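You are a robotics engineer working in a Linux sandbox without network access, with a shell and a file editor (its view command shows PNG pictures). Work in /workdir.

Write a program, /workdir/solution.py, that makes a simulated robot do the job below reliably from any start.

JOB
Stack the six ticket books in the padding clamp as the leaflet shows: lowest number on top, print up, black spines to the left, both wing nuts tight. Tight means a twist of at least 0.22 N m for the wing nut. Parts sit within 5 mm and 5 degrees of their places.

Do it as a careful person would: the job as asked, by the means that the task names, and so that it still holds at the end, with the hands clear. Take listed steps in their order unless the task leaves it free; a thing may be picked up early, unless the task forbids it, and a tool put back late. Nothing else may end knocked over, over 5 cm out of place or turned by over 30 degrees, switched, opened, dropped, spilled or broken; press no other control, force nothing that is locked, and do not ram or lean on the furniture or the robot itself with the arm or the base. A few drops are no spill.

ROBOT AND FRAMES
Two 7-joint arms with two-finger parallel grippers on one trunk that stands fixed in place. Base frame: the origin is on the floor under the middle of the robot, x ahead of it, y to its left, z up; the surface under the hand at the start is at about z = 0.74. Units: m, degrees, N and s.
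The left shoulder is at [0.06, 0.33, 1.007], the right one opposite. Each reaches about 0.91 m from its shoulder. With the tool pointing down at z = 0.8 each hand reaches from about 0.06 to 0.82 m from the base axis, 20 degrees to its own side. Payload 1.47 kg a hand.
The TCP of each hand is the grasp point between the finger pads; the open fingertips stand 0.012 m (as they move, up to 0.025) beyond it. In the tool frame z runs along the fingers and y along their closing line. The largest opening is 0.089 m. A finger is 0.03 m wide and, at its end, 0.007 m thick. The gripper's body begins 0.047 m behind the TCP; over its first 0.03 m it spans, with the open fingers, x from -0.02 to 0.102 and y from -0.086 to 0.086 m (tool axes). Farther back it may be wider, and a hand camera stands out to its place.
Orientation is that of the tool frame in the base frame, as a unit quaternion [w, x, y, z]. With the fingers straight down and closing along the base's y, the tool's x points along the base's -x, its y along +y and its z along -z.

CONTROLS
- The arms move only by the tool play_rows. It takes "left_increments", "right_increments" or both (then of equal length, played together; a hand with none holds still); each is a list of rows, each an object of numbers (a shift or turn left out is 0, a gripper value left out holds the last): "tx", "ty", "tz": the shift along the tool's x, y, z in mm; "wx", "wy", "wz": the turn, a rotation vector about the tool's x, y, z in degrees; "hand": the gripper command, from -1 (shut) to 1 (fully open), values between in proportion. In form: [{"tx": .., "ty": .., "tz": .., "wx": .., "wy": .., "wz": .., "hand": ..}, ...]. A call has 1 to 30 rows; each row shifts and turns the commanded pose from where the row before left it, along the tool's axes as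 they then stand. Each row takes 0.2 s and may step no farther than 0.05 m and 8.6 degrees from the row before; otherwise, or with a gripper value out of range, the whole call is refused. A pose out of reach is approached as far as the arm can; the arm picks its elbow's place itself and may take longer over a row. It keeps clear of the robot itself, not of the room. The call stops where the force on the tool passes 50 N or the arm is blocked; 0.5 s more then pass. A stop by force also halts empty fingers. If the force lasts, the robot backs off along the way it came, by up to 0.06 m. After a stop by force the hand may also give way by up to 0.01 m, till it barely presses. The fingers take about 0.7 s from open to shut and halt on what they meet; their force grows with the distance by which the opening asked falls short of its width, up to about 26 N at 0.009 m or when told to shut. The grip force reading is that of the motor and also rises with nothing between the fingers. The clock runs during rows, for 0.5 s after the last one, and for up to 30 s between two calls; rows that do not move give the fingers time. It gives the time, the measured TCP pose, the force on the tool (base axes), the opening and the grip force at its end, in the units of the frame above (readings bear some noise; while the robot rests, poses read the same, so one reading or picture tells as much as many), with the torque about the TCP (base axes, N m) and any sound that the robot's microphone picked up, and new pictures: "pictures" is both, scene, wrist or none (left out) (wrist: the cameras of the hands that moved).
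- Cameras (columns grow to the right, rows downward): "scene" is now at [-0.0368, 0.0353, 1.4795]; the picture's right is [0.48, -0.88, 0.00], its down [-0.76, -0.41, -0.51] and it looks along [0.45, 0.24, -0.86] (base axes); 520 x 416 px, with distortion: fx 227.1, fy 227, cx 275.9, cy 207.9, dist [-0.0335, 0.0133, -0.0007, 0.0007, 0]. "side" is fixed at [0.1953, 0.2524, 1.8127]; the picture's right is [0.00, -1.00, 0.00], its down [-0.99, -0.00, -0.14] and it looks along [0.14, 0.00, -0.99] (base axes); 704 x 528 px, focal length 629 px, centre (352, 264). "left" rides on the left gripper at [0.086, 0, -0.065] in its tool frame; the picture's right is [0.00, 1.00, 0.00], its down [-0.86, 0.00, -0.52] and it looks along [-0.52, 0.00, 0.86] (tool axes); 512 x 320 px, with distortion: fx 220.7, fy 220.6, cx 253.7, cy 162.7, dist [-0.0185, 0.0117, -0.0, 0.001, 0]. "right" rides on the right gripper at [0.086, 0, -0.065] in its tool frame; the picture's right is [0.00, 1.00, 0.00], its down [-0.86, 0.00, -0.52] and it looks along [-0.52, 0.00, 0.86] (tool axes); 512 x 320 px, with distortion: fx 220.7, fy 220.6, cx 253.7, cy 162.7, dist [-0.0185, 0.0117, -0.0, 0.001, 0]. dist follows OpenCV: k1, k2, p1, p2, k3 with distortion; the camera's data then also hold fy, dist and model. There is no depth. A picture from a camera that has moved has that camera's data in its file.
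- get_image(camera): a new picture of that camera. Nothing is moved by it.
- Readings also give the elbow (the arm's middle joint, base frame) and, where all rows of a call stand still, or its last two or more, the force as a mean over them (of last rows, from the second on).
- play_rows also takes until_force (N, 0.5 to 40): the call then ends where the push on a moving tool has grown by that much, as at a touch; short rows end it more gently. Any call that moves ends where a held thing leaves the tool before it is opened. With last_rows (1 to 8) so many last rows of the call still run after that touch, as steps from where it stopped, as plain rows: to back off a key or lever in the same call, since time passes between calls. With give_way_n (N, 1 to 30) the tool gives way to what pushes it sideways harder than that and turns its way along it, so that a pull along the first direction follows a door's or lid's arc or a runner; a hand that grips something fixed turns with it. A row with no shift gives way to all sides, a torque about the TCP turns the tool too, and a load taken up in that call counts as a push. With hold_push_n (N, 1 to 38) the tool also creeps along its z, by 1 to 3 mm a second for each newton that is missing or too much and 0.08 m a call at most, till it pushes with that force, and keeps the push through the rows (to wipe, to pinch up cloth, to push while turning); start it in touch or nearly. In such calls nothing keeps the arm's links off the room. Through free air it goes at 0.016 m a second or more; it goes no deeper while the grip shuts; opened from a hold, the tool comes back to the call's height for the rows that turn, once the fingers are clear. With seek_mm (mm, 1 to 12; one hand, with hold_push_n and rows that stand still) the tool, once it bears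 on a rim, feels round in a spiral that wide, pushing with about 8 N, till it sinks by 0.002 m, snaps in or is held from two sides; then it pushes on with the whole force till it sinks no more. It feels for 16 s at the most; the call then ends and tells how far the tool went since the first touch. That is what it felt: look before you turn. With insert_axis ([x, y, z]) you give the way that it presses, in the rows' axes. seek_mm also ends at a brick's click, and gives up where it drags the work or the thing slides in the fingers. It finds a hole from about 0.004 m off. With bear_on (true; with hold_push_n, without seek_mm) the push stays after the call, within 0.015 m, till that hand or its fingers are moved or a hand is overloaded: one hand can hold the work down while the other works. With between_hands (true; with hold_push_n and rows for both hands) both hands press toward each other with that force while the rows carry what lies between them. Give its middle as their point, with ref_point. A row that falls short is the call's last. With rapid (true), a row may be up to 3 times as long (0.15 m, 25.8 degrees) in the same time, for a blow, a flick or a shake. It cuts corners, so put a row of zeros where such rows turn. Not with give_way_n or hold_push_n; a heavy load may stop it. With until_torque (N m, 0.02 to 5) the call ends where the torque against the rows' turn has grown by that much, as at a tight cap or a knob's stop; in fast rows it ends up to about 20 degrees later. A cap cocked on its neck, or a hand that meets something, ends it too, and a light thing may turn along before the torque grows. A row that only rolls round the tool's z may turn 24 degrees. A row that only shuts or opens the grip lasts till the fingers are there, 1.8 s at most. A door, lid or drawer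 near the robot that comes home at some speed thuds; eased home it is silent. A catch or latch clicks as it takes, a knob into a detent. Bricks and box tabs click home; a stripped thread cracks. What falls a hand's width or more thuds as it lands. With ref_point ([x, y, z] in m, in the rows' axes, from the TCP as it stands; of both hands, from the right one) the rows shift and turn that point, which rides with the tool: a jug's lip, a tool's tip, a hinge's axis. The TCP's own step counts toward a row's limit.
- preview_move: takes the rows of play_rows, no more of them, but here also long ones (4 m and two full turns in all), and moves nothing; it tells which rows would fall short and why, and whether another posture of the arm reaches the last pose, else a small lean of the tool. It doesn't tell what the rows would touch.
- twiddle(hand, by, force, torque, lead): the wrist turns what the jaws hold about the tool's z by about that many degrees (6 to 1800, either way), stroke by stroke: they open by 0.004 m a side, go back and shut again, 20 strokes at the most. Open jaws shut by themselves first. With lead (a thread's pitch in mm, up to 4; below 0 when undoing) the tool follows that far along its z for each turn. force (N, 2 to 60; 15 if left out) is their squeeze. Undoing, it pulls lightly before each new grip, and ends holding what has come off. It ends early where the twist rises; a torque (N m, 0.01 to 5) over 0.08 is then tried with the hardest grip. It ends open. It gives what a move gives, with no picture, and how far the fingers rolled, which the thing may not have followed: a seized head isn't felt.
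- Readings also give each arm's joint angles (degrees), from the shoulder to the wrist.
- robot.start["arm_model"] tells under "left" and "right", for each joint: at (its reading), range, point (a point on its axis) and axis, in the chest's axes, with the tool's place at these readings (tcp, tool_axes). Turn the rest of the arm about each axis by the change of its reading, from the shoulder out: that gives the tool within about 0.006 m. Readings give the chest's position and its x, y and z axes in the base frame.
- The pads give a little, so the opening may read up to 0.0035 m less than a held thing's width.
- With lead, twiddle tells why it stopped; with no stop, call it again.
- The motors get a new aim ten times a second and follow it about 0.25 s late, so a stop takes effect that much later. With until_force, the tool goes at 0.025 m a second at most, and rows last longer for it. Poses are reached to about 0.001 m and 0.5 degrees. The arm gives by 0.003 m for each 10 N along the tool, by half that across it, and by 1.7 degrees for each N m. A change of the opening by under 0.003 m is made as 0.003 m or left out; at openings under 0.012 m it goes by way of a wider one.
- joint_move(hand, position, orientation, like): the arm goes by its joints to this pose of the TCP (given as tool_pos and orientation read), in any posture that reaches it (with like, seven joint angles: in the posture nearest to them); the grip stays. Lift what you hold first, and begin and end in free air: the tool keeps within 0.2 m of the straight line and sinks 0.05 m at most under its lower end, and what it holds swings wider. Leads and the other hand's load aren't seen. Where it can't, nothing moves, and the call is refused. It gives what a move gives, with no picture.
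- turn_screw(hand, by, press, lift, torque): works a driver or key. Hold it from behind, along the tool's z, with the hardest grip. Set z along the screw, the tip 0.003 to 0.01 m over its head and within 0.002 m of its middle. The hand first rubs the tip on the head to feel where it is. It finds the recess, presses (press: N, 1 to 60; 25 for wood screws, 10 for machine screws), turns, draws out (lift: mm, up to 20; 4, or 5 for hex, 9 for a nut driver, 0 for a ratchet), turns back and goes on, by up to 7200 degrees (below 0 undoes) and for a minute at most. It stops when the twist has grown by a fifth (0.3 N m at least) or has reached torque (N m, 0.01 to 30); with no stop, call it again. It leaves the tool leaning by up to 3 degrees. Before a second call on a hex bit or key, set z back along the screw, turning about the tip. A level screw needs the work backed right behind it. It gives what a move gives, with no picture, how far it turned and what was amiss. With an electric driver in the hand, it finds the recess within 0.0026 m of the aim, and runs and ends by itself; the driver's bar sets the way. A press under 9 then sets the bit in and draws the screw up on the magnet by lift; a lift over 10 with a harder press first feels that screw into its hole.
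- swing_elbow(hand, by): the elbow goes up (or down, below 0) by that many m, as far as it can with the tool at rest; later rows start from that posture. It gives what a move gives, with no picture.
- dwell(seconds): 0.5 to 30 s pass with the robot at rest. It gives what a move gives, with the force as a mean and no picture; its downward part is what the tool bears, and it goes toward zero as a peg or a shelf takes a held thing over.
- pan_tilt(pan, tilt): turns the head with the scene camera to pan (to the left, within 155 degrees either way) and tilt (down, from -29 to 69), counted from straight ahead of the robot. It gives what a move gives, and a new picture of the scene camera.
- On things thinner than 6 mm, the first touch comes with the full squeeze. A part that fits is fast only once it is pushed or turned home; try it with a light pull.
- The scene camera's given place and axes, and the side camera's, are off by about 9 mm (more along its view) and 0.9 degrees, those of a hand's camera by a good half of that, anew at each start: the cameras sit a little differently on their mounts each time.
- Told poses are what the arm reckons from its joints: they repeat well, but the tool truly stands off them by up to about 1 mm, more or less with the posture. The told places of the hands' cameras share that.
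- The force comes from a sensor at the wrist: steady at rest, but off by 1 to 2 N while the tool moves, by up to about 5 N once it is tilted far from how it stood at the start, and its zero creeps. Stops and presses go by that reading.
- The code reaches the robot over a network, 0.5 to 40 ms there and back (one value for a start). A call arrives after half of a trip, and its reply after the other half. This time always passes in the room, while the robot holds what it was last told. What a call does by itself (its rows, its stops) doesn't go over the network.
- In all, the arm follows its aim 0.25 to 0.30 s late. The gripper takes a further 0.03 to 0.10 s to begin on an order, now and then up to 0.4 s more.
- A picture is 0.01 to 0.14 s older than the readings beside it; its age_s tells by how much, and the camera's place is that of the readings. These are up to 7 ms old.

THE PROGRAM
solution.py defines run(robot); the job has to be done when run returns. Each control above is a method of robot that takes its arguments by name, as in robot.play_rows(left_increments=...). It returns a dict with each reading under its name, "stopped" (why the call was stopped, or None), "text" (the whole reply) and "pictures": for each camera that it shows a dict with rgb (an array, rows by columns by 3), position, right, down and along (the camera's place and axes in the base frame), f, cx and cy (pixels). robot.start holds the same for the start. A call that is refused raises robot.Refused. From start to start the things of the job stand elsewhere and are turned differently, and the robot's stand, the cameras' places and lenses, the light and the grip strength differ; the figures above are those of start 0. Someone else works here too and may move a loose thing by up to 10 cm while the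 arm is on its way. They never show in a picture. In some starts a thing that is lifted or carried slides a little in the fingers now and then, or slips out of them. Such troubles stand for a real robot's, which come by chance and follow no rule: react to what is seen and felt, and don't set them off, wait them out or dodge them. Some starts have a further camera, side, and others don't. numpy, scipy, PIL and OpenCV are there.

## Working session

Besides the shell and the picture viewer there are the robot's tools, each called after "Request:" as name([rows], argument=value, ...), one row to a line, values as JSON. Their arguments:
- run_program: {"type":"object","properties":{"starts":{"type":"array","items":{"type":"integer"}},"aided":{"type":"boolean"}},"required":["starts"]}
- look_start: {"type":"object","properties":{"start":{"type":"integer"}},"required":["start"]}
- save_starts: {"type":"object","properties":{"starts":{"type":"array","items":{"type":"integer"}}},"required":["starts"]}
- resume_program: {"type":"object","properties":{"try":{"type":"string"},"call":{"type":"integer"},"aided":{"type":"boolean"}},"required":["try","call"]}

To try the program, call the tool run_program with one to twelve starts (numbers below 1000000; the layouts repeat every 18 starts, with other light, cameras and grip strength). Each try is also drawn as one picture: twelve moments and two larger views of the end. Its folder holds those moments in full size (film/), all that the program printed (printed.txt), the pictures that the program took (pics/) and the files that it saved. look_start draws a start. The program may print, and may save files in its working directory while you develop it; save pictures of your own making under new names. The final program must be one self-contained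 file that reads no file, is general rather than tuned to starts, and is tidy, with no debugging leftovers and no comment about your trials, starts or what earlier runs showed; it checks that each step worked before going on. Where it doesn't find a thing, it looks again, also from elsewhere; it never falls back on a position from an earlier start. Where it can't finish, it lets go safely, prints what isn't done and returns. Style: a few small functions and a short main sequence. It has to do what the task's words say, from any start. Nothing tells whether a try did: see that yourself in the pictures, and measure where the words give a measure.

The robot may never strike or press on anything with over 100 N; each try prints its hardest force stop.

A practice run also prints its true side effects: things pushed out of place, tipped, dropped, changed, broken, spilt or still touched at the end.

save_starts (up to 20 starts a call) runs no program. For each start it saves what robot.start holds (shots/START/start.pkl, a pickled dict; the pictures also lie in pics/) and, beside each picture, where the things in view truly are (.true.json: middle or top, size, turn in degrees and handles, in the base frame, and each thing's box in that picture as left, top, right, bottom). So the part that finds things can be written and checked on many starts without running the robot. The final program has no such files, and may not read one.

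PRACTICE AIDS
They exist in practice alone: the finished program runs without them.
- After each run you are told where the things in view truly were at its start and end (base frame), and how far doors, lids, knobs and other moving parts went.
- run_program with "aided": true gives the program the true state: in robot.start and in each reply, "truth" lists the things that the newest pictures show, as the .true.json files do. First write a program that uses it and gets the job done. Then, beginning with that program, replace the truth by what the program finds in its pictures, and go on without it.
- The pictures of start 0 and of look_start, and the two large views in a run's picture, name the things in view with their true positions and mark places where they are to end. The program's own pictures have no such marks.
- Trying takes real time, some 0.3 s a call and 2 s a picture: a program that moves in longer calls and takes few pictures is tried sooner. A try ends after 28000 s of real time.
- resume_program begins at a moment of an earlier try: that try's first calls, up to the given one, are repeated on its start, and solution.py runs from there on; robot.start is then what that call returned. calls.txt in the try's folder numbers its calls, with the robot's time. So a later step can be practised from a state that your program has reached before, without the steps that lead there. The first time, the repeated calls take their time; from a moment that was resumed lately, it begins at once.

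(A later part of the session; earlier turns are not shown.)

```bash
cd /workdir && cat src/a_core.py src/b_vision.py
```

```text
"""Stacks six ticket books in the padding clamp and tightens its wing nuts.

Poses are 4 x 4 matrices in the robot's base frame, in m. A part's own frame has its origin in the middle
of its underside, x across it and y along it (a book's spine is at +y).
"""
import copy
from collections import namedtuple

import cv2
import numpy as np
from numpy.linalg import inv, norm
from PIL import Image, ImageDraw, ImageFont
from scipy.spatial.transform import Rotation


class Trouble(Exception):
    """A step didn't work."""


# ---------------------------------------------------------------- geometry

X, Y, UP = np.eye(3)


def turn(axis, degrees):
    return Rotation.from_rotvec(np.multiply(axis, degrees), degrees=True).as_matrix()


def rotvec(R):
    return Rotation.from_matrix(R).as_rotvec(degrees=True)


def wrap(degrees, period=360):
    return (degrees + period / 2) % period - period / 2


def heading(v):
    return np.degrees(np.arctan2(v[1], v[0]))


def unit(v):
    return v / (norm(v, axis=-1, keepdims=True) + 1e-12)


def angle(a, b):
    return np.degrees(np.arccos(np.clip(a @ b, -1, 1)))


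def swing(a, b, share=1.0):
    """That share of the shortest rotation that takes the unit vector a to b."""
    return turn(unit(np.cross(a, b)), share * angle(a, b))


def pose(p=(0, 0, 0), R=np.eye(3)):
    T = np.eye(4)
    T[:3, :3], T[:3, 3] = R, p
    return T


def shifted(T, v):
    return pose(T[:3, 3] + v, T[:3, :3])


def nudged(T, change):
    """T after a shift and a turn (in radians) along its own axes."""
    return T @ pose(change[:3], cv2.Rodrigues(change[3:])[0])


def apply(T, points):
    return np.asarray(points) @ T[:3, :3].T + T[:3, 3]


def distance(A, B):
    return norm(A[:3, 3] - B[:3, 3])


def down(yaw, lean=0):
    """Tool axes: fingers down, the camera's side towards yaw, the fingers leaning that way by lean."""
    return turn(UP, yaw) @ np.diag([1.0, -1.0, -1.0]) @ turn(Y, lean)


def yaw_and_lean(T):
    lean = swing(-UP, T[:3, 2])
    return heading(lean.T @ T[:3, 0]), rotvec(lean)


def box_points(low, high, gap):
    axes = [np.linspace(a, b, int((b - a) / gap) + 2) for a, b in zip(low, high)]
    return np.stack(np.meshgrid(*axes), -1).reshape(-1, 3)


def block(T, size, margin=0.0, gap=1.0):
    """Points that fill a box standing on T."""
    return apply(T, box_points(np.multiply(size, [-0.5, -0.5, 0]) - margin, np.multiply(size, [0.5, 0.5, 1]) + margin, gap))


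def outside(points, T, size):
    """How far each point is from a box standing on T; below zero inside it."""
    return (np.abs(apply(inv(T), points) - size[2] / 2 * UP) - np.divide(size, 2)).max(-1)


def clearance(points, boxes):
    return min(outside(points, T, size).min() for T, size in boxes)


# ---------------------------------------------------------------- the arms

OPEN, REACH, WRIST, TRAVEL_HEIGHT, ELBOW_HEIGHT = 0.089, 0.7, 160, 0.985, 1.16
CAMERA = pose([0.086, 0, -0.065], turn(UP, 90) @ turn(X, -31.15))


def fingertip(opening):
    """How far the fingertips stand beyond the TCP; the fingers swing on links."""
    return np.sqrt(0.055 ** 2 - (opening / 2 - 0.009) ** 2) - 0.0308


def finger(opening):
    """Points that fill the finger on the tool's +y side."""
    tip, face = fingertip(opening), opening / 2
    return np.r_[box_points([-0.015, face, tip - 0.006], [0.015, face + 0.008, tip], 0.008),
                 box_points([-0.015, face, tip - 0.04], [0.015, face + 0.015, tip - 0.007], 0.012)]


def hand(opening):
    """Points that fill the fingers, their links, the gripper's body, the camera and the wrist."""
    side = np.r_[finger(opening), box_points([-0.015, 0, -0.09], [0.015, opening / 2 + 0.04, -0.035], 0.02)]
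    return np.r_[side, side * [1, -1, 1], box_points([0.075, -0.013, -0.095], [0.11, 0.013, -0.058], 0.015),
                 box_points([-0.058, -0.045, -0.3], [0.045, 0.045, -0.078], 0.035)]


def vantage(target, yaw, lean, away):
    """The tool pose from which the camera sees target a little above the picture's middle."""
    camera = pose(R=down(yaw, lean)) @ CAMERA
    return pose(target - apply(camera, [0, -0.1 * away, away]), down(yaw, lean))


class Arm:
    """One arm. It keeps track of the commanded pose, since rows count from there."""

    def __init__(self, robot, side):
        self.robot, self.side, self.reading = robot, side, robot.start
        self.shoulder = np.add(robot.start["chest position"], robot.start["arm_model"][side]["point"][0])
        self.outward = np.sign(self.shoulder[1])
        self.mount, self.aim = CAMERA, self.pose
        self.held, self.source = None, None  # a held part's pose in the tool's frame, and where it was taken from
        about = self.bearing(self.aim) + self.outward * self.get("joint angles")[6]
        self.yaw = about + wrap(yaw_and_lean(self.aim)[0] - about)

    def get(self, name):
        return self.reading[f"{self.side}_{name}"]

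    @property
    def pose(self):
        return pose(self.get("tool_pos"), Rotation.from_quat(self.get("orientation"), scalar_first=True).as_matrix())

    @property
    def opening(self):
        return self.get("width")

    def stretch(self, T):
        """The way from the shoulder to the wrist, with the tool at T."""
        return apply(T, -0.25 * UP) - self.shoulder

    def forearm(self, T):
        """Points along the middle of the forearm, with the tool at T and the elbow rather low."""
        way = self.stretch(T)
        return self.shoulder + np.linspace(way, way * [0.4, 0.4, 0] + 0.1 * UP, 8)

    def bearing(self, T):
        return heading(self.stretch(T))

    def twist(self, T):
        return wrap(yaw_and_lean(T)[0] - self.bearing(T))

    def effort(self, T):
        """Near zero for an easy pose; it grows steeply towards the limits of the reach and of the wrist."""
        way = self.stretch(T)
        far, near, twist = norm(way) / REACH, 0.18 / norm(way[:2]), self.twist(T) / WRIST
        return (far ** 16 + far ** 80) / 2 + near ** 6 + twist ** 16

    def aloft(self, T):
        """T raised till the hand and its load clear everything, and drawn in to where the arm reaches."""
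        hang = 0 if self.held is None else max(0, norm(self.held[:3, 3]) - 0.045)
        T = shifted(T, max(0, TRAVEL_HEIGHT + hang - T[2, 3]) * UP)
        way = self.stretch(T)
        excess = max(0, norm(way[:2]) - np.sqrt(max(REACH ** 2 - way[2] ** 2, 0.1)))
        return shifted(T, -excess * unit(way * [1, 1, 0]))

    def rows_to(self, T, step, pace=8.4):
        start, yaw0, lean0 = self.aim[:3, 3], self.yaw, yaw_and_lean(self.aim)[1]
        yaw, lean = self.bearing(T) + self.twist(T), yaw_and_lean(T)[1]
        count = int(max(distance(T, self.aim) / step, (abs(yaw - yaw0) + norm(lean - lean0)) / pace)) + 1
        rows = []
        for s in np.arange(1, count + 1) / count:
            self.yaw = yaw0 + s * (yaw - yaw0)
            after = pose(start + s * (T[:3, 3] - start), turn(lean0 + s * (lean - lean0), 1) @ down(self.yaw))
            change = inv(self.aim) @ after
            values = np.r_[change[:3, 3] * 1000, rotvec(change[:3, :3])]
            rows.append(dict(zip(("tx", "ty", "tz", "wx", "wy", "wz"), values.tolist())))
            self.aim = after
        return rows

    def can_reach(self, T):
        twin = copy.copy(self)
        rows = [row for via in (self.aloft(self.aim), self.aloft(T), T) for row in twin.rows_to(via, 0.2, 30)]
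        return not any("fall short" in key for key in self.robot.preview_move(**{f"{self.side}_increments": rows}))

    def play(self, rows, batch=30, **options):
        """Plays the rows; False if they were stopped or the hand didn't get there. Aloft, it keeps the elbow up."""
        for first in range(0, len(rows), batch):
            self.reading = self.robot.play_rows(**{f"{self.side}_increments": rows[first:first + batch]}, **options)
            if self.reading["stopped"]:
                break
            if self.get("elbow")[2] < ELBOW_HEIGHT and self.pose[2, 3] > TRAVEL_HEIGHT - 0.01:
                self.reading = self.robot.swing_elbow(hand=self.side, by=0.2)
        error = inv(self.aim) @ self.pose
        shift, twist = error[:3, 3], np.radians(rotvec(error[:3, :3]))
        arrived = not self.reading["stopped"] and norm(shift) < 0.004 and norm(twist) < 0.05
        self.aim = nudged(self.aim, 0.5 * np.r_[shift, twist]) if arrived else self.pose
        self.yaw += wrap(yaw_and_lean(self.aim)[0] - self.yaw)
        return arrived

    def move(self, *poses, step=0.045, opening=None, **options):
        """Goes through the poses; False if it didn't get to the last."""
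        rows = [row for T in poses for row in self.rows_to(T, step)]
        if opening is not None:
            rows[0]["hand"] = 2 * opening / OPEN - 1
        return self.play(rows + [{}], **options)

    def feel(self, T, force=3, step=0.002):
        """Goes slowly to T or till the hand meets something. Gives the way that is left."""
        way = unit(T[:3, 3] - self.aim[:3, 3])
        self.move(T, step=max(step, distance(T, self.aim) / 28), until_force=force)
        return (T[:3, 3] - self.pose[:3, 3]) @ way

    def seek(self, reach):
        """Presses the held part down lightly and feels round till it sinks in."""
        self.play([{}] * 3, hold_push_n=4, seek_mm=reach, insert_axis=(-self.aim[2, :3]).tolist())

    def travel(self, T, opening=None):
        """Goes up, across and down to T."""
        self.move(self.aloft(self.aim), self.aloft(T), T, opening=opening, batch=10)
        if self.reading["stopped"]:
            raise Trouble(f"the {self.side} arm was stopped: {self.reading['stopped']}")

    def park(self):
        self.move(self.aloft(self.aim), pose(self.shoulder + [0.22, 0.19 * self.outward, 0.04], down(0)))

    def roll(self, degrees, **options):
        """Turns the tool clockwise about its own axis; False if that was stopped."""
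        count, halfway = int(abs(degrees) / 23) + 1, self.yaw - degrees / 2
        self.aim = self.aim @ pose(R=turn(UP, degrees))
        done = self.play([{"wz": degrees / count}] * count + [{}], **options)
        self.yaw = halfway + wrap(self.yaw - halfway)
        return done

    def grip(self, opening):
        self.play([{"hand": 2 * opening / OPEN - 1}])

    def release(self, opening):
        self.grip(opening)
        self.held = None

    def look(self):
        return View(self.robot.get_image(camera=self.side)["pictures"][self.side], self)


# ---------------------------------------------------------------- pictures

CELL = 0.003
GRID = np.stack(np.meshgrid(np.arange(0.1, 0.9, CELL), np.arange(-0.7, 0.9, CELL), [0.0], indexing="ij"), -1)[:, :, 0]


def sample(image, pixels, method=cv2.INTER_CUBIC):
    return cv2.remap(image, pixels.astype(np.float32), None, method)


def blur(image, sigma):
    return cv2.GaussianBlur(image, (0, 0), sigma)


def relative_colours(image):
    """Two colour ratios and the brightness, as logarithms, less the mat's: that takes out the light and the cast."""
    red, green, blue = np.moveaxis(np.log(image + 10), -1, 0)
    colours, mat = np.stack([red - green, green - blue, 0.3 * green], -1), np.array([0.03, 0.13, 1.49])
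    for radius in (0.14, 0.1, 0.06):
        near = norm(colours - mat, axis=-1) < radius
        mat = np.median(colours[near], axis=0) if near.any() else mat
    return (colours - mat).astype(np.float32)


def colour_gap(colours, glare, shade):
    """How far the colours are from the line between glare and shade."""
    offset, line = colours - glare, shade - glare
    return norm(offset - np.clip(offset @ line / (line @ line), 0, 1)[..., None] * line, axis=-1)


class View:
    """A hand camera's picture, placed by the tool's pose and the camera's measured mount."""

    def __init__(self, picture, arm):
        self.image = blur(picture["rgb"].astype(np.float32), 0.7)
        self.focal, self.centre = np.array([picture["f"], picture["fy"]]), np.array([picture["cx"], picture["cy"]])
        self.distortion = picture["dist"]
        axes = np.c_[picture["right"], picture["down"], picture["along"]] @ CAMERA[:3, :3].T
        self.tool = pose(arm.get("tool_pos"), Rotation.from_matrix(axes).as_matrix())
        self.camera = self.tool @ arm.mount
        self.colours = relative_colours(self.image)
        self.gaps = {name: colour_gap(self.colours, *np.float32(tint)) for name, tint in TINTS.items()}
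        self.least_gap = np.minimum(np.min(list(self.gaps.values()), axis=0), 0.12)
        self.free = np.pad(np.ones(np.subtract(self.image.shape[:2], 8), np.uint8), 4)
        self.free = self.without(apply(self.tool, (finger(arm.opening) + link) * [1, side, 1])
                                 for side in (1, -1) for link in ([0, 0, 0], [0, 0.012, -0.025])).free

    def pixels(self, local):
        """Where points, given in the camera's frame, show in the picture."""
        k1, k2, p1, p2, _ = self.distortion
        xy = local[..., :2] / np.maximum(local[..., 2:], 1e-3)
        r2 = np.minimum((xy ** 2).sum(-1, keepdims=True), 4)
        gain = 1 + k1 * r2 + k2 * r2 ** 2 + 2 * (xy @ [p2, p1])[..., None]
        return (xy * gain + r2 * [p2, p1]) * self.focal + self.centre

    def project(self, points):
        return self.pixels(apply(inv(self.camera), points))

    def without(self, bodies):
        """This view, less the parts that the bodies cover; each is given by its corners."""
        view = copy.copy(self)
        view.free = self.free.copy()
        for points in bodies:
            cv2.fillConvexPoly(view.free, cv2.convexHull(self.project(points).clip(-3000, 3000).astype(np.int32)), 0)
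        return view

    def at(self, image, points):
        """The values of an image the size of this picture at rows of points; zero where they are hidden."""
        return sample(image * self.free, self.project(points), cv2.INTER_LINEAR)

    def painted(self, colours):
        """The image of where, of all known colours, one of these is the nearest."""
        return (np.min([self.gaps[colour] for colour in colours], axis=0) <= self.least_gap).astype(np.float32)

    def brass(self):
        """The image of where there is brass."""
        warmth, yellowness = self.colours[..., 0], self.colours[..., 1]
        return ((yellowness - warmth > 0.15) & (warmth > 0.03) & (yellowness > 0.25)).astype(np.float32)

    def steel(self):
        """The image of where there is bare steel."""
        gap = colour_gap(self.colours, *np.float32([(-0.01, -0.1, 0.15), (0.055, 0.025, 0.01)]))
        return (gap < np.minimum(self.gaps["mat"], 0.045)).astype(np.float32)

    def contrast(self):
        """The image of the edges' strength, from 0 to 1."""
        slope = norm(np.dstack([cv2.Sobel(self.image, -1, 1, 0), cv2.Sobel(self.image, -1, 0, 1)]), axis=-1)
        return np.clip(slope / 48 - 0.17, 0, 1)

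    def find_edges(self, edges, local, reach):
        """The edges that show with the model at local, where the picture has them, their normals and weights."""
        points = apply(local, edges[:, 0])
        facing = np.einsum("nkj,nj->nk", edges[:, 2:] @ local[:3, :3].T, points) < 0
        pixels = self.pixels(points)
        shown = facing.all(1) & (sample(self.free, pixels[None], cv2.INTER_NEAREST)[0] > 0)
        if not shown.any():
            return np.zeros((0, 3)), np.zeros((0, 2)), np.zeros((0, 2)), np.zeros(0)
        edges, pixels = edges[shown], pixels[shown]
        normals = unit(self.pixels(apply(local, edges[:, 0] + 1e-4 * edges[:, 1])) - pixels)[:, ::-1] * [1, -1]
        steps = np.arange(-reach - 1, reach + 1.1, 0.5)
        profile = sample(self.image, pixels[:, None] + steps[:, None] * normals[:, None])
        slope = norm(profile[:, 2:] - profile[:, :-2], axis=2)
        before, middle, after, steps = slope[:, :-2], slope[:, 1:-1], slope[:, 2:], steps[2:-2]
        peaks = middle * (middle > before) * (middle >= after)
        best = np.arange(len(peaks)), np.argmax(np.sqrt(peaks) * np.exp(-(steps / reach) ** 2), 1)
        offset = steps[best[1]] + 0.25 * ((before - after) / np.minimum(before + after - 2 * middle, -1e-6))[best]
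        return edges[:, 0], pixels + offset[:, None] * normals, normals, np.minimum(peaks[best] / 10, 1) ** 2


def align(views, edges, locate, spread, reaches):
    """Fits the values that locate turns into the model's pose in each camera. Gives them and the share that fits."""
    def misses(values):
        return np.concatenate([((view.pixels(apply(local, points)) - pixels) * normals).sum(1)
                               for view, local, (points, pixels, normals, _) in zip(views, locate(values), found)])

    values = np.zeros(len(spread))
    for reach in reaches:
        found = [view.find_edges(edges, local, reach) for view, local in zip(views, locate(values))]
        weights, miss = np.concatenate([f[3] for f in found]), misses(values)
        slopes = np.stack([misses(values + 1e-3 * change) - miss for change in np.diag(spread)], 1) * 1e3
        step = np.zeros(len(spread))
        for _ in range(4):
            weighted = slopes.T * weights / (1 + ((miss + slopes @ step) / (reach / 4)) ** 2)
            step = -np.linalg.solve(weighted @ slopes + np.eye(len(spread)), weighted @ miss + values / spread)
        values = values + step * spread
    return values, (weights * np.exp(-misses(values) ** 2)).sum() / max(len(weights), 30)


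def fit(views, edges, T, spread, reaches=(8, 5, 3, 2, 2)):
    """The pose near T at which the edges match the views, and the share of them that do."""
    cameras = [inv(view.camera) for view in views]
    values, score = align(views, edges, lambda v: [c @ nudged(T, v) for c in cameras], np.array(spread), reaches)
    return nudged(T, values), score


def best_fit(views, edges, starts, spread, reaches=(8, 5, 3, 2, 2)):
    return max((fit(views, edges, T, spread, reaches) for T in starts), key=lambda found: found[1])


def peaks_of(plan, least):
    """Where on the grid the plan peaks at that value or more, the highest first."""
    peaks = np.argwhere((plan == cv2.dilate(plan, np.ones((15, 15)))) & (plan >= least))
    return sorted(map(tuple, peaks), key=lambda cell: -plan[cell])


def rectangles(plan, size, count):
    """Poses on the grid of rectangles that the plan fills, with little of it around; the best first."""
    steps = CELL * np.arange(-int(size[1] / 2 / CELL) - 8, int(size[1] / 2 / CELL) + 9)
    offsets = np.stack(np.meshgrid(steps, steps, [0.0], indexing="ij"), -1)[:, :, 0]
    yaws, scores = range(-90, 90, 5), []
    for yaw in yaws:
        beyond = (np.abs(offsets @ turn(UP, yaw))[..., :2] - np.divide(size[:2], 2)).max(-1)
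        inner, border = beyond < 0, (beyond > 0.003) & (beyond < 0.012)
        scores.append(cv2.filter2D(plan, -1, inner / inner.sum() - border / border.sum(), borderType=cv2.BORDER_CONSTANT))
    best = np.argmax(scores, axis=0)
    return [pose(GRID[cell], turn(UP, yaws[best[cell]])) for cell in peaks_of(blur(np.max(scores, axis=0), 1), 0.2)[:count]]


# ---------------------------------------------------------------- the parts

def rectangle(x, y):
    return np.array([[x, y], [-x, y], [-x, -y], [x, -y]]) / 2


def circle(diameter):
    angles = np.radians(np.arange(0, 360, 15))
    return np.c_[np.cos(angles), np.sin(angles)] * diameter / 2 * 1.008


def edge(a, b, faces, gap):
    """Samples of the edge from a to b: place, direction and two normals that must face the camera."""
    count = max(1, round(norm(b - a) / gap))
    return [[a + (b - a) * (k + 0.5) / count, unit(b - a), *faces] for k in range(count)]


def sides(polygon, z):
    corners = np.c_[polygon, np.full(len(polygon), z)]
    return zip(corners, np.roll(corners, -1, axis=0))


def mark(polygon, z, facing=UP, gap=0.003):
    """The edges of a hole or a print in a flat face."""
    return np.array([s for a, b in sides(polygon, z) for s in edge(a, b, (facing, facing), gap)])


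def prism(polygon, low, high, gap=0.003):
    """The edges of an upright prism over an anticlockwise polygon."""
    samples = [*mark(polygon, high, UP, gap), *mark(polygon, low, -UP, gap)]
    normals = [unit(np.cross(b - a, UP)) for a, b in sides(polygon, low)]
    for (a, b), normal, before in zip(sides(polygon, low), normals, np.roll(normals, 1, axis=0)):
        rise = (high - low) * UP
        samples += edge(a, b, (UP, normal), gap) + edge(a + rise, b + rise, (-UP, normal), gap)
        samples += edge(a, a + rise, (normal, -before), gap) + edge(a, a + rise, (-normal, before), gap)
    return np.array(samples)


def ring(diameter, bore, height):
    return np.r_[prism(circle(diameter), 0, height), mark(circle(bore), height), mark(circle(bore), 0, -UP)]


def placed(T, edges):
    return np.concatenate([apply(T, edges[:, :1]), edges[:, 1:] @ T[:3, :3].T], axis=1)
```

```bash
cd /workdir && cat src/c_parts.py src/d_find.py
```

```text
TINTS = {  # each colour in glare and in shade, as relative_colours gives it
    "mat": [(0, -0.015, 0.04), (0, 0.03, -0.08)], "black": [(0.03, -0.03, -0.17), (0, -0.05, -0.45)],
    "wood": [(0.16, 0.1, -0.02), (0.24, 0.25, -0.12)], "tan": [(0.05, 0.14, 0.13), (0.16, 0.26, 0.09)],
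    "base": [(-0.1, 0.03, 0.07), (-0.32, 0.23, -0.03)], "red": [(0.5, 0.02, -0.03), (0.95, 0.1, -0.18)],
    "orange": [(0.15, 0.31, 0.09), (0.32, 0.55, 0.05)], "blue": [(-0.11, -0.15, 0.15), (-0.2, -0.23, 0.09)],
    "green": [(-0.12, 0.11, 0.14), (-0.2, 0.24, 0.11)], "pink": [(0.11, -0.13, 0.12), (0.29, -0.13, 0.08)],
    "yellow": [(0, 0.13, 0.15), (0.08, 0.75, 0.11)], "white": [(0.02, 0, 0.14), (0, -0.1, 0.16)]}
NUMBERS = {"0001": "white", "0101": "yellow", "0201": "pink", "0301": "green", "0401": "blue", "0501": "orange"}
PAPERS = ["tan", *NUMBERS.values()]
TABLE, MAT_TOP = 0.74, 0.752
PLATE, SEAT, ROD_TOP, ROD_Y, PEG, SPINE, PITCH = 0.022, 0.162, 0.173, 0.108, 0.013, 0.013, 0.00125
SOCKET = np.array([0.028, 0.0725])
ANGLE_BAR = np.array([[1.5, 1.5], [-20, 1.5], [-20, -1.5], [-1.5, -1.5], [-1.5, -20], [1.5, -20]]) / 1000
WING = np.array([[8.5, 3.5], [17.5, 9], [20, 16.3], [18, 20.7], [13.2, 21.2], [7.7, 12.5]]) / 1000

# A way to hold a part: the point midway between the fingers, the tool's axes, the part's width there, how far the
# fingertips go beyond that point, whether the part can be put in its place when held so, and the open fingers' play.
Pinch = namedtuple("Pinch", "centre axes width bite final play", defaults=(0.016,))
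Pinch.opening = property(lambda pinch: min(pinch.width + pinch.play, 0.06))
# turns: the turns about its upright axis with which a part fits its place equally well.
Kind = namedtuple("Kind", "name colours size edges pinches turns", defaults=((), (0,)))


def slab(name, colours, size, marks=(), offset=0.0, turns=(0, 180)):
    """A flat part, held across at offset from its middle towards the hand's camera, or else further out."""
    width, length, height = size
    pinches = [Pinch((0, side * along, height / 2), down(side * 90), width, height / 2 - 0.002, along == offset)
               for side in (1, -1) for along in (offset, 0.035, -0.035)]
    edges = [prism(rectangle(width, length), 0, height)] + [mark(polygon, height) for polygon in marks]
    return Kind(name, colours, size, np.concatenate(edges), pinches, turns)


MAT = slab("mat", ["mat"], (0.31, 0.78, MAT_TOP - TABLE))
HOLDER = slab("guides' holder", ["wood"], (0.048, 0.14, 0.018))
HOLES = [[pose([0, y, 0.005], turn(UP, yaw)) for yaw in range(0, 360, 90)] for y in (0.035, -0.035)]  # a guide's poses in it
BASE = slab("clamp", ["base"], (0.104, 0.256, PLATE), [rectangle(0.01, 0.01) + SOCKET * [1, side] for side in (1, -1)])
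CLAMP_EDGES = np.concatenate([BASE.edges] + [mark(circle(0.007) + [0, y], ROD_TOP) for y in (ROD_Y, -ROD_Y)])
BOARD = slab("pressing board", PAPERS, (0.052, 0.14, 0.012), offset=-0.009)
BOOK = slab("ticket book", PAPERS, (0.052, 0.14, 0.016), [rectangle(0.052, SPINE) + [0, 0.0635]], -0.009, (0,))
BAR = slab("top bar", ["red"], (0.028, 0.248, 0.012), [circle(0.01) + [0, y] for y in (ROD_Y, -ROD_Y)], 0.03)
# A guide that lies is pinched by one leg, across one leg, across both, or by its peg: place, side, width and bite.
LYING = [((x, y, z), *how) for z in (0.03, 0.05, 0.07) for x, y, *how in (
    (-0.014, 0, 0, 0.003, 0.005), (0, -0.014, 90, 0.003, 0.005), (0, -0.00925, 180, 0.0215, 0.006),
    (-0.00925, 0, 270, 0.0215, 0.006), (-0.0125, -0.0125, 225, 0.0304, 0.003))]
LYING += [((0, 0, -0.004), side, 0.0127 - 0.00008 * abs(side - 225), 0.004) for side in range(180, 271, 15)]
LYING += [((0, 0, 0.018), 225, 0.0127, 0.003)]
GUIDE = Kind("corner guide", None, (0.04, 0.04, 0.125),
             np.concatenate([prism(ANGLE_BAR, PEG, 0.125, 0.006), mark(ANGLE_BAR, 0.125, UP, 0.002),
                             prism(rectangle(0.009, 0.009), 0, PEG)]),
             [Pinch((-0.00925, -0.00925, 0.111), down(yaw), 0.0215, 0.012, True) for yaw in (0, 90)]
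             + [Pinch(centre, down(side + 90 - lean, lean), width, bite, False, 0.01)
                for centre, side, width, bite in LYING for lean in (90, -90) if lean < 0 or centre[2] < 0.04])
COLLAR = Kind("collar", None, (0.024, 0.024, 0.008), ring(0.024, 0.009, 0.008),
              [Pinch((0, 0, 0.004), down(yaw), 0.024, 0.005, True) for yaw in range(0, 360, 15)], range(0, 360, 60))
NUT = Kind("wing nut", None, (0.04, 0.04, 0.021),
           np.concatenate([ring(0.018, 0.008, 0.012)] + [
               placed(pose(R=turn(UP, yaw) @ turn(X, 90)), prism(WING, -0.00175, 0.00175, 0.002)) for yaw in (0, 180)]),
           [Pinch((0, 0, 0.006), down(yaw), 0.018, 0.004, True) for yaw in (0, 180)]
           + [Pinch((0, 0, 0.016), down(yaw), 0.04, 0.012, False) for yaw in (90, -90)], range(0, 360, 60))


# ---------------------------------------------------------------- finding the parts

FLAT = (0.005, 0.005, 1e-5, 1e-5, 1e-5, 0.05)  # how far a fit may stray along and about a part's axes
LOOSE = (0.008, 0.008, 0.004, 0.1, 0.1, 0.1)
RANDOM = np.random.default_rng(0)


def middle(kind, T):
    return apply(T, kind.size[2] / 2 * UP)


def face(kind, T):
    """A row of points all over the top of a flat part at T."""
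    width, length, height = kind.size
    return apply(T, box_points([-0.42 * width, -0.48 * length, height], [0.42 * width, 0.48 * length, height], length / 45))[None]


def likeness(view, kind, T):
    """How much the top of a flat part at T looks like its kind: by its colour, and by its print or the lack of it."""
    top = face(kind, T)
    top = top[view.at(np.float32(1), top) > 0.99][None]
    if top.shape[1] < 150:
        return 0
    share, brightness = view.at(view.painted(kind.colours), top).mean(), view.at(view.colours[..., 2], top)[0]
    if kind is not BOOK:
        return share ** 2 * np.exp(-(kind is BOARD) * (brightness.std() / 0.04) ** 2)
    x, y, _ = apply(inv(T), top[0]).T
    ink = (y > kind.size[1] / 2 - SPINE) + 0.6 * ((abs(x - 0.011) < 0.0075) & (abs(y + 0.023) < 0.04))
    return 1.6 * np.sqrt(share) * max(0, unit(ink.mean() - ink) @ unit(brightness - brightness.mean())) ** 2


def outlines(view, kind, height, region=True):
    """Rough poses at that height, within a region of the grid, of patches with a flat part's colour and size."""
    plan = view.at(view.painted(kind.colours), GRID + (height + kind.size[2]) * UP) * region
    return [shifted(T, height * UP) for T in rectangles(plan, kind.size, 2 + 2 * len(kind.colours))]


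def find_slabs(view, kind, height, region=True, least=0.3):
    """The poses of the flat parts of a kind that lie at that height, the best match first."""
    found = []
    for rough in outlines(view, kind, height, region):
        fits = [fit([view], kind.edges, rough @ pose(R=turn(UP, yaw)) @ pose([x, y, 0]), FLAT, (6, 4, 3, 2, 2))
                for yaw in ((0, 180) if kind is BOOK else (0,))
                for x, y in ((0, 0), (0, 0.007), (0, 0.013), (0.005, 0), (-0.005, 0))]
        found.append(max(((score * likeness(view, kind, T), T) for T, score in fits), key=lambda pair: pair[0]))
    return [T for score, T in sorted(found, key=lambda pair: -pair[0]) if score > least]


def read_number(view, T):
    """The number on the stub of the book at T, or None if it can't be read."""
    def match(number):
        sheet = Image.new("L", (240, 90))
        ImageDraw.Draw(sheet).text((5, 5), number, 255, ImageFont.load_default(60), stroke_width=2)
        lettering = blur(np.pad(np.float32(sheet.crop(sheet.getbbox()).resize((70, 23))), 2), 1)
        return cv2.matchTemplate(ink, lettering, cv2.TM_CCOEFF_NORMED).max()

    stub = np.stack(np.meshgrid(np.arange(-0.024, 0.024, 0.0005), np.arange(0.052, 0.032, -0.0005), BOOK.size[2]), -1)
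    ink = -sample(view.image[..., 1], view.project(apply(T, stub[:, :, 0])))
    number = max(NUMBERS, key=match)
    return number if match(number) > 0.5 else None


def find_standing(views, poses):
    """The pose of a guide that stands about at one of these, upright or leaning, and how well it fits."""
    starts = [T @ pose(R=turn(axis, 5)) for T in poses for axis in (0 * X, X, -X, Y, -Y)]
    return best_fit(views, GUIDE.edges, starts, (0.002, 0.002, 0.001, 0.04, 0.04, 0.15), (5, 3, 2, 2, 2))


def find_lying(views, rough):
    """The pose of a guide that lies along the y axis of rough, and how well it fits."""
    def best(starts, reaches):
        fits = [fit(views, edges, T, (0.005, 0.005, 0.008, 0.06, 0.06, 0.3), reaches) for T in starts]
        return max(((T, score * np.sqrt(steeliness(T))) for T, score in fits), key=lambda found: found[1])

    def steeliness(T):
        return np.mean([view.at(cue, apply(T, body)[None]) for view, cue in zip(views, cues)])

    centre, cues = pose([-0.005, -0.005, GUIDE.size[2] / 2]), [view.steel() for view in views]
    edges, body = placed(inv(centre), GUIDE.edges), box_points([-0.003, -0.003, -0.045], [0.003, 0.003, 0.058], 0.003)
    rolls = [pose(R=turn(X, way) @ turn(UP, roll)) for way in (0, 180) for roll in range(0, 360, 30)]
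    starts = [rough @ pose(rise * UP, turn(X, 90)) @ roll for rise in (-0.008, 0.004, 0.016) for roll in rolls]
    T, _ = best(starts, (12, 8, 5, 3, 2, 2))
    T, _ = best([T @ pose(slide * UP) @ roll for slide in (0, 0.012, -0.012) for roll in rolls], (6, 4, 3, 2, 2))
    changes = RANDOM.normal(0, [0.002, 0.002, 0.006, 0.02, 0.02, 0.3], (30, 6))
    T, score = best([T] + [nudged(T, change) for change in changes], (4, 3, 2, 2, 2))
    return T @ inv(centre), score


def signs(view, kind):
    """A plan of where a nut seems to lie, by its brass, or a collar, as a spot on mat or wood unlike all round it."""
    def around(image, cells):
        return blur(view.at(image, points), cells)

    points = GRID + MAT_TOP * UP
    if kind is NUT:
        return around(view.brass(), 3)
    plan = sample(np.log(view.image + 10), view.project(points), cv2.INTER_LINEAR)
    ring_cells = np.round(9 * turn(UP * np.arange(48)[:, None], 7.5)[:, 0, :2]).astype(int)
    unlike = np.min([norm(plan - np.roll(plan, cell, (0, 1)), axis=-1) for cell in ring_cells], axis=0)
    ground = around(view.painted(["mat", "wood"]), 7) / (around(np.float32(1), 7) + 0.01)
    return 5 * blur(unlike * (view.at(np.float32(1), points) > 0.99), 2) * ground * (around(view.brass(), 3) < 0.1)


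def find_attitude(views, kind, near, count=200):
    """The pose of a collar or a nut, however it lies, from close views, and how well it fits."""
    def cover(R, p):
        points = outline @ R.transpose(0, 2, 1) + p[:, None]
        return sum(sample(cue, view.project(points), cv2.INTER_LINEAR).mean(1) for view, cue in zip(views, cues))

    def refined(starts, reach):
        return best_fit(views, edges, starts, [0.003] * 3 + [0.3] * 3, (reach, 3, 2, 2, 2))

    middle = pose(kind.size[2] / 2 * UP)
    edges = placed(inv(middle), kind.edges)
    outline = RANDOM.permutation(np.unique(edges[:, 0].round(4), axis=0))[:90]
    cues = [blur(view.brass(), 1) if kind is NUT else blur(view.contrast(), 1.5) for view in views]
    R = Rotation.from_euler("ZYZ", RANDOM.uniform(0, 2 * np.pi, (count, 3))).as_matrix()
    p = RANDOM.normal(near, 0.005, (count, 3))
    for size in np.geomspace(1, 0.15, 60):
        new_R, new_p = R @ turn(RANDOM.normal(0, 23, (count, 3)), size), RANDOM.normal(p, 0.003 * size)
        better = cover(new_R, new_p) > cover(R, p)
        R[better], p[better] = new_R[better], new_p[better]
    T, _ = refined(map(pose, p, R), 5)
    T, score = refined([T] + [nudged(T, change) for change in RANDOM.normal(0, [0.001] * 3 + [0.3] * 3, (count // 2, 6))], 2)
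    T = T @ pose(R=turn(X, 180 * (kind is COLLAR and T[2, 2] < 0))) @ inv(middle)
    points = apply(T, kind.edges[:, 0])
    brassy = np.mean([view.at(view.brass(), points[None]) for view in views]) > 0.3
    return T, score * (brassy == (kind is NUT) and points[:, 2].min() > TABLE - 0.004)


def settled(T, kind):
    """T put level, if it is nearly so."""
    if angle(T[:3, 2], UP) > (1.5 if kind is GUIDE else 5):
        return T
    return pose(middle(kind, T), swing(T[:3, 2], UP) @ T[:3, :3]) @ pose(-kind.size[2] / 2 * UP)


def fit_level(view, kind, T):
    """The pose of a part that may have slid and turned on the table since it was at T, and how well it fits."""
    centre = pose(middle(kind, T))
    moved, score = fit([view], placed(inv(centre) @ T, kind.edges), centre, FLAT, (4, 3, 2, 2))
    return moved @ inv(centre) @ T, score


def calibrate(views, start):
    """The camera's mount and the clamp's pose that best explain these views of the clamp, and how well."""
    def locate(values):
        mount, clamp = nudged(CAMERA, values[:6]), nudged(start, values[6:12])
        return [inv(view.tool @ mount) @ shifted(clamp, error) for view, error in zip(views, values[12:].reshape(-1, 3))]

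    spread = np.r_[0.004, 0.004, 0.007, [0.01] * 3, np.multiply(FLAT, 2), [0.0003] * 3 * len(views)]
    values, score = align(views, CLAMP_EDGES, locate, spread, (14, 10, 7, 5, 3, 2, 2))
    return nudged(CAMERA, values[:6]), nudged(start, values[6:12]), score


def find_in_hand(view, kind, expected):
    """The pose of a held part in the tool's frame; it may have slid or tipped between the pads."""
    slides = [pose([x, 0, z], turn(Y, tip)) for x, z, tip in
              ((0, 0, 0), (0.008, 0, 0), (-0.008, 0, 0), (0, 0.006, 0), (0, 0, 10), (0, 0, -10))]
    T, score = best_fit([view], placed(expected, kind.edges), [view.tool @ slide for slide in slides],
                        (0.005, 0.0003, kind.size[1] / 70, 0.004, 0.1, 0.004), (12, 8, 5, 3, 2, 2))
    return inv(view.tool) @ T @ expected, score
```

```bash
cd /workdir && cat src/e_plan.py
```

```text
# ---------------------------------------------------------------- choosing a grasp

LEANS = range(-30, 61, 15)
Item = namedtuple("Item", "kind T views")
# held: the part's pose in the tool's frame. goal: its pose in the clamp's frame, or None to set it down for a new grip.
Plan = namedtuple("Plan", "cost arm item pinch held goal")


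def lies(item):
    return item.kind is GUIDE and item.T[2, 2] < 0.7


def crowding(tool, opening, boxes):
    """Near zero if the hand has room between the boxes; it grows steeply as it comes to touch one."""
    return np.exp(min(1 - clearance(apply(tool, hand(opening)), boxes) / 0.0015, 12))


def clear_of_mat(tool, pinch, mat):
    """The tool drawn back along its axis till the fingers clear the mat and the table."""
    side = np.r_[finger(pinch.width), finger(pinch.opening)]
    points = apply(tool, np.r_[side, side * [1, -1, 1]])
    over_mat = (abs(apply(inv(mat), points)[:, :2]) < np.divide(MAT.size[:2], 2) + 0.002).all(1)
    return tool @ pose(max(0, (np.where(over_mat, MAT_TOP, TABLE) + 0.0003 - points[:, 2]).max()) / tool[2, 2] * UP)


def grasps(kind, T, mat):
    """The pinches that the hand can lean to for the part at T, with the tool's pose and how far the pads overlap."""
    for pinch in kind.pinches:
        square = T @ pose(pinch.centre, pinch.axes)
        frames = [square]
        if kind in (COLLAR, NUT) and abs(square[2, 1]) < 0.5:
            frames += [pose(square[:3, 3], down(heading(square[:3, 1]) + 90, lean)) @ pose(slide * X)
                       for lean in LEANS[:5] for slide in (0, 0.007, -0.007, 0.011, -0.011)]
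        for frame in frames:
            if frame[2, 2] < -0.85 and abs(frame[2, 1]) < 0.42:
                tool = clear_of_mat(frame @ pose((pinch.bite - fingertip(pinch.width)) * UP), pinch, mat)
                x, _, z = apply(inv(tool) @ square, np.outer([0.5, -0.5], pinch.width * Y)).T
                final = pinch.final and angle(frame[:3, 2], square[:3, 2]) < 3
                yield pinch._replace(final=final), tool, min(fingertip(pinch.width) - z.max(), 0.015 - abs(x).max())


def landing(kind, pinch, held):
    """How badly a held part lands when it is set down at the best lean of the tool, and that lean."""
    def badness(up):
        drop = (apply(held, kind.edges[:, 0]) @ up).min() - (finger(pinch.width) @ up).min()
        return angle(held[:3, 2], up) / 30 + max(0, drop) / 0.02

    return min((badness(down(0, lean)[2]), lean) for lean in LEANS) if kind in (COLLAR, NUT) else (0, 0)
```

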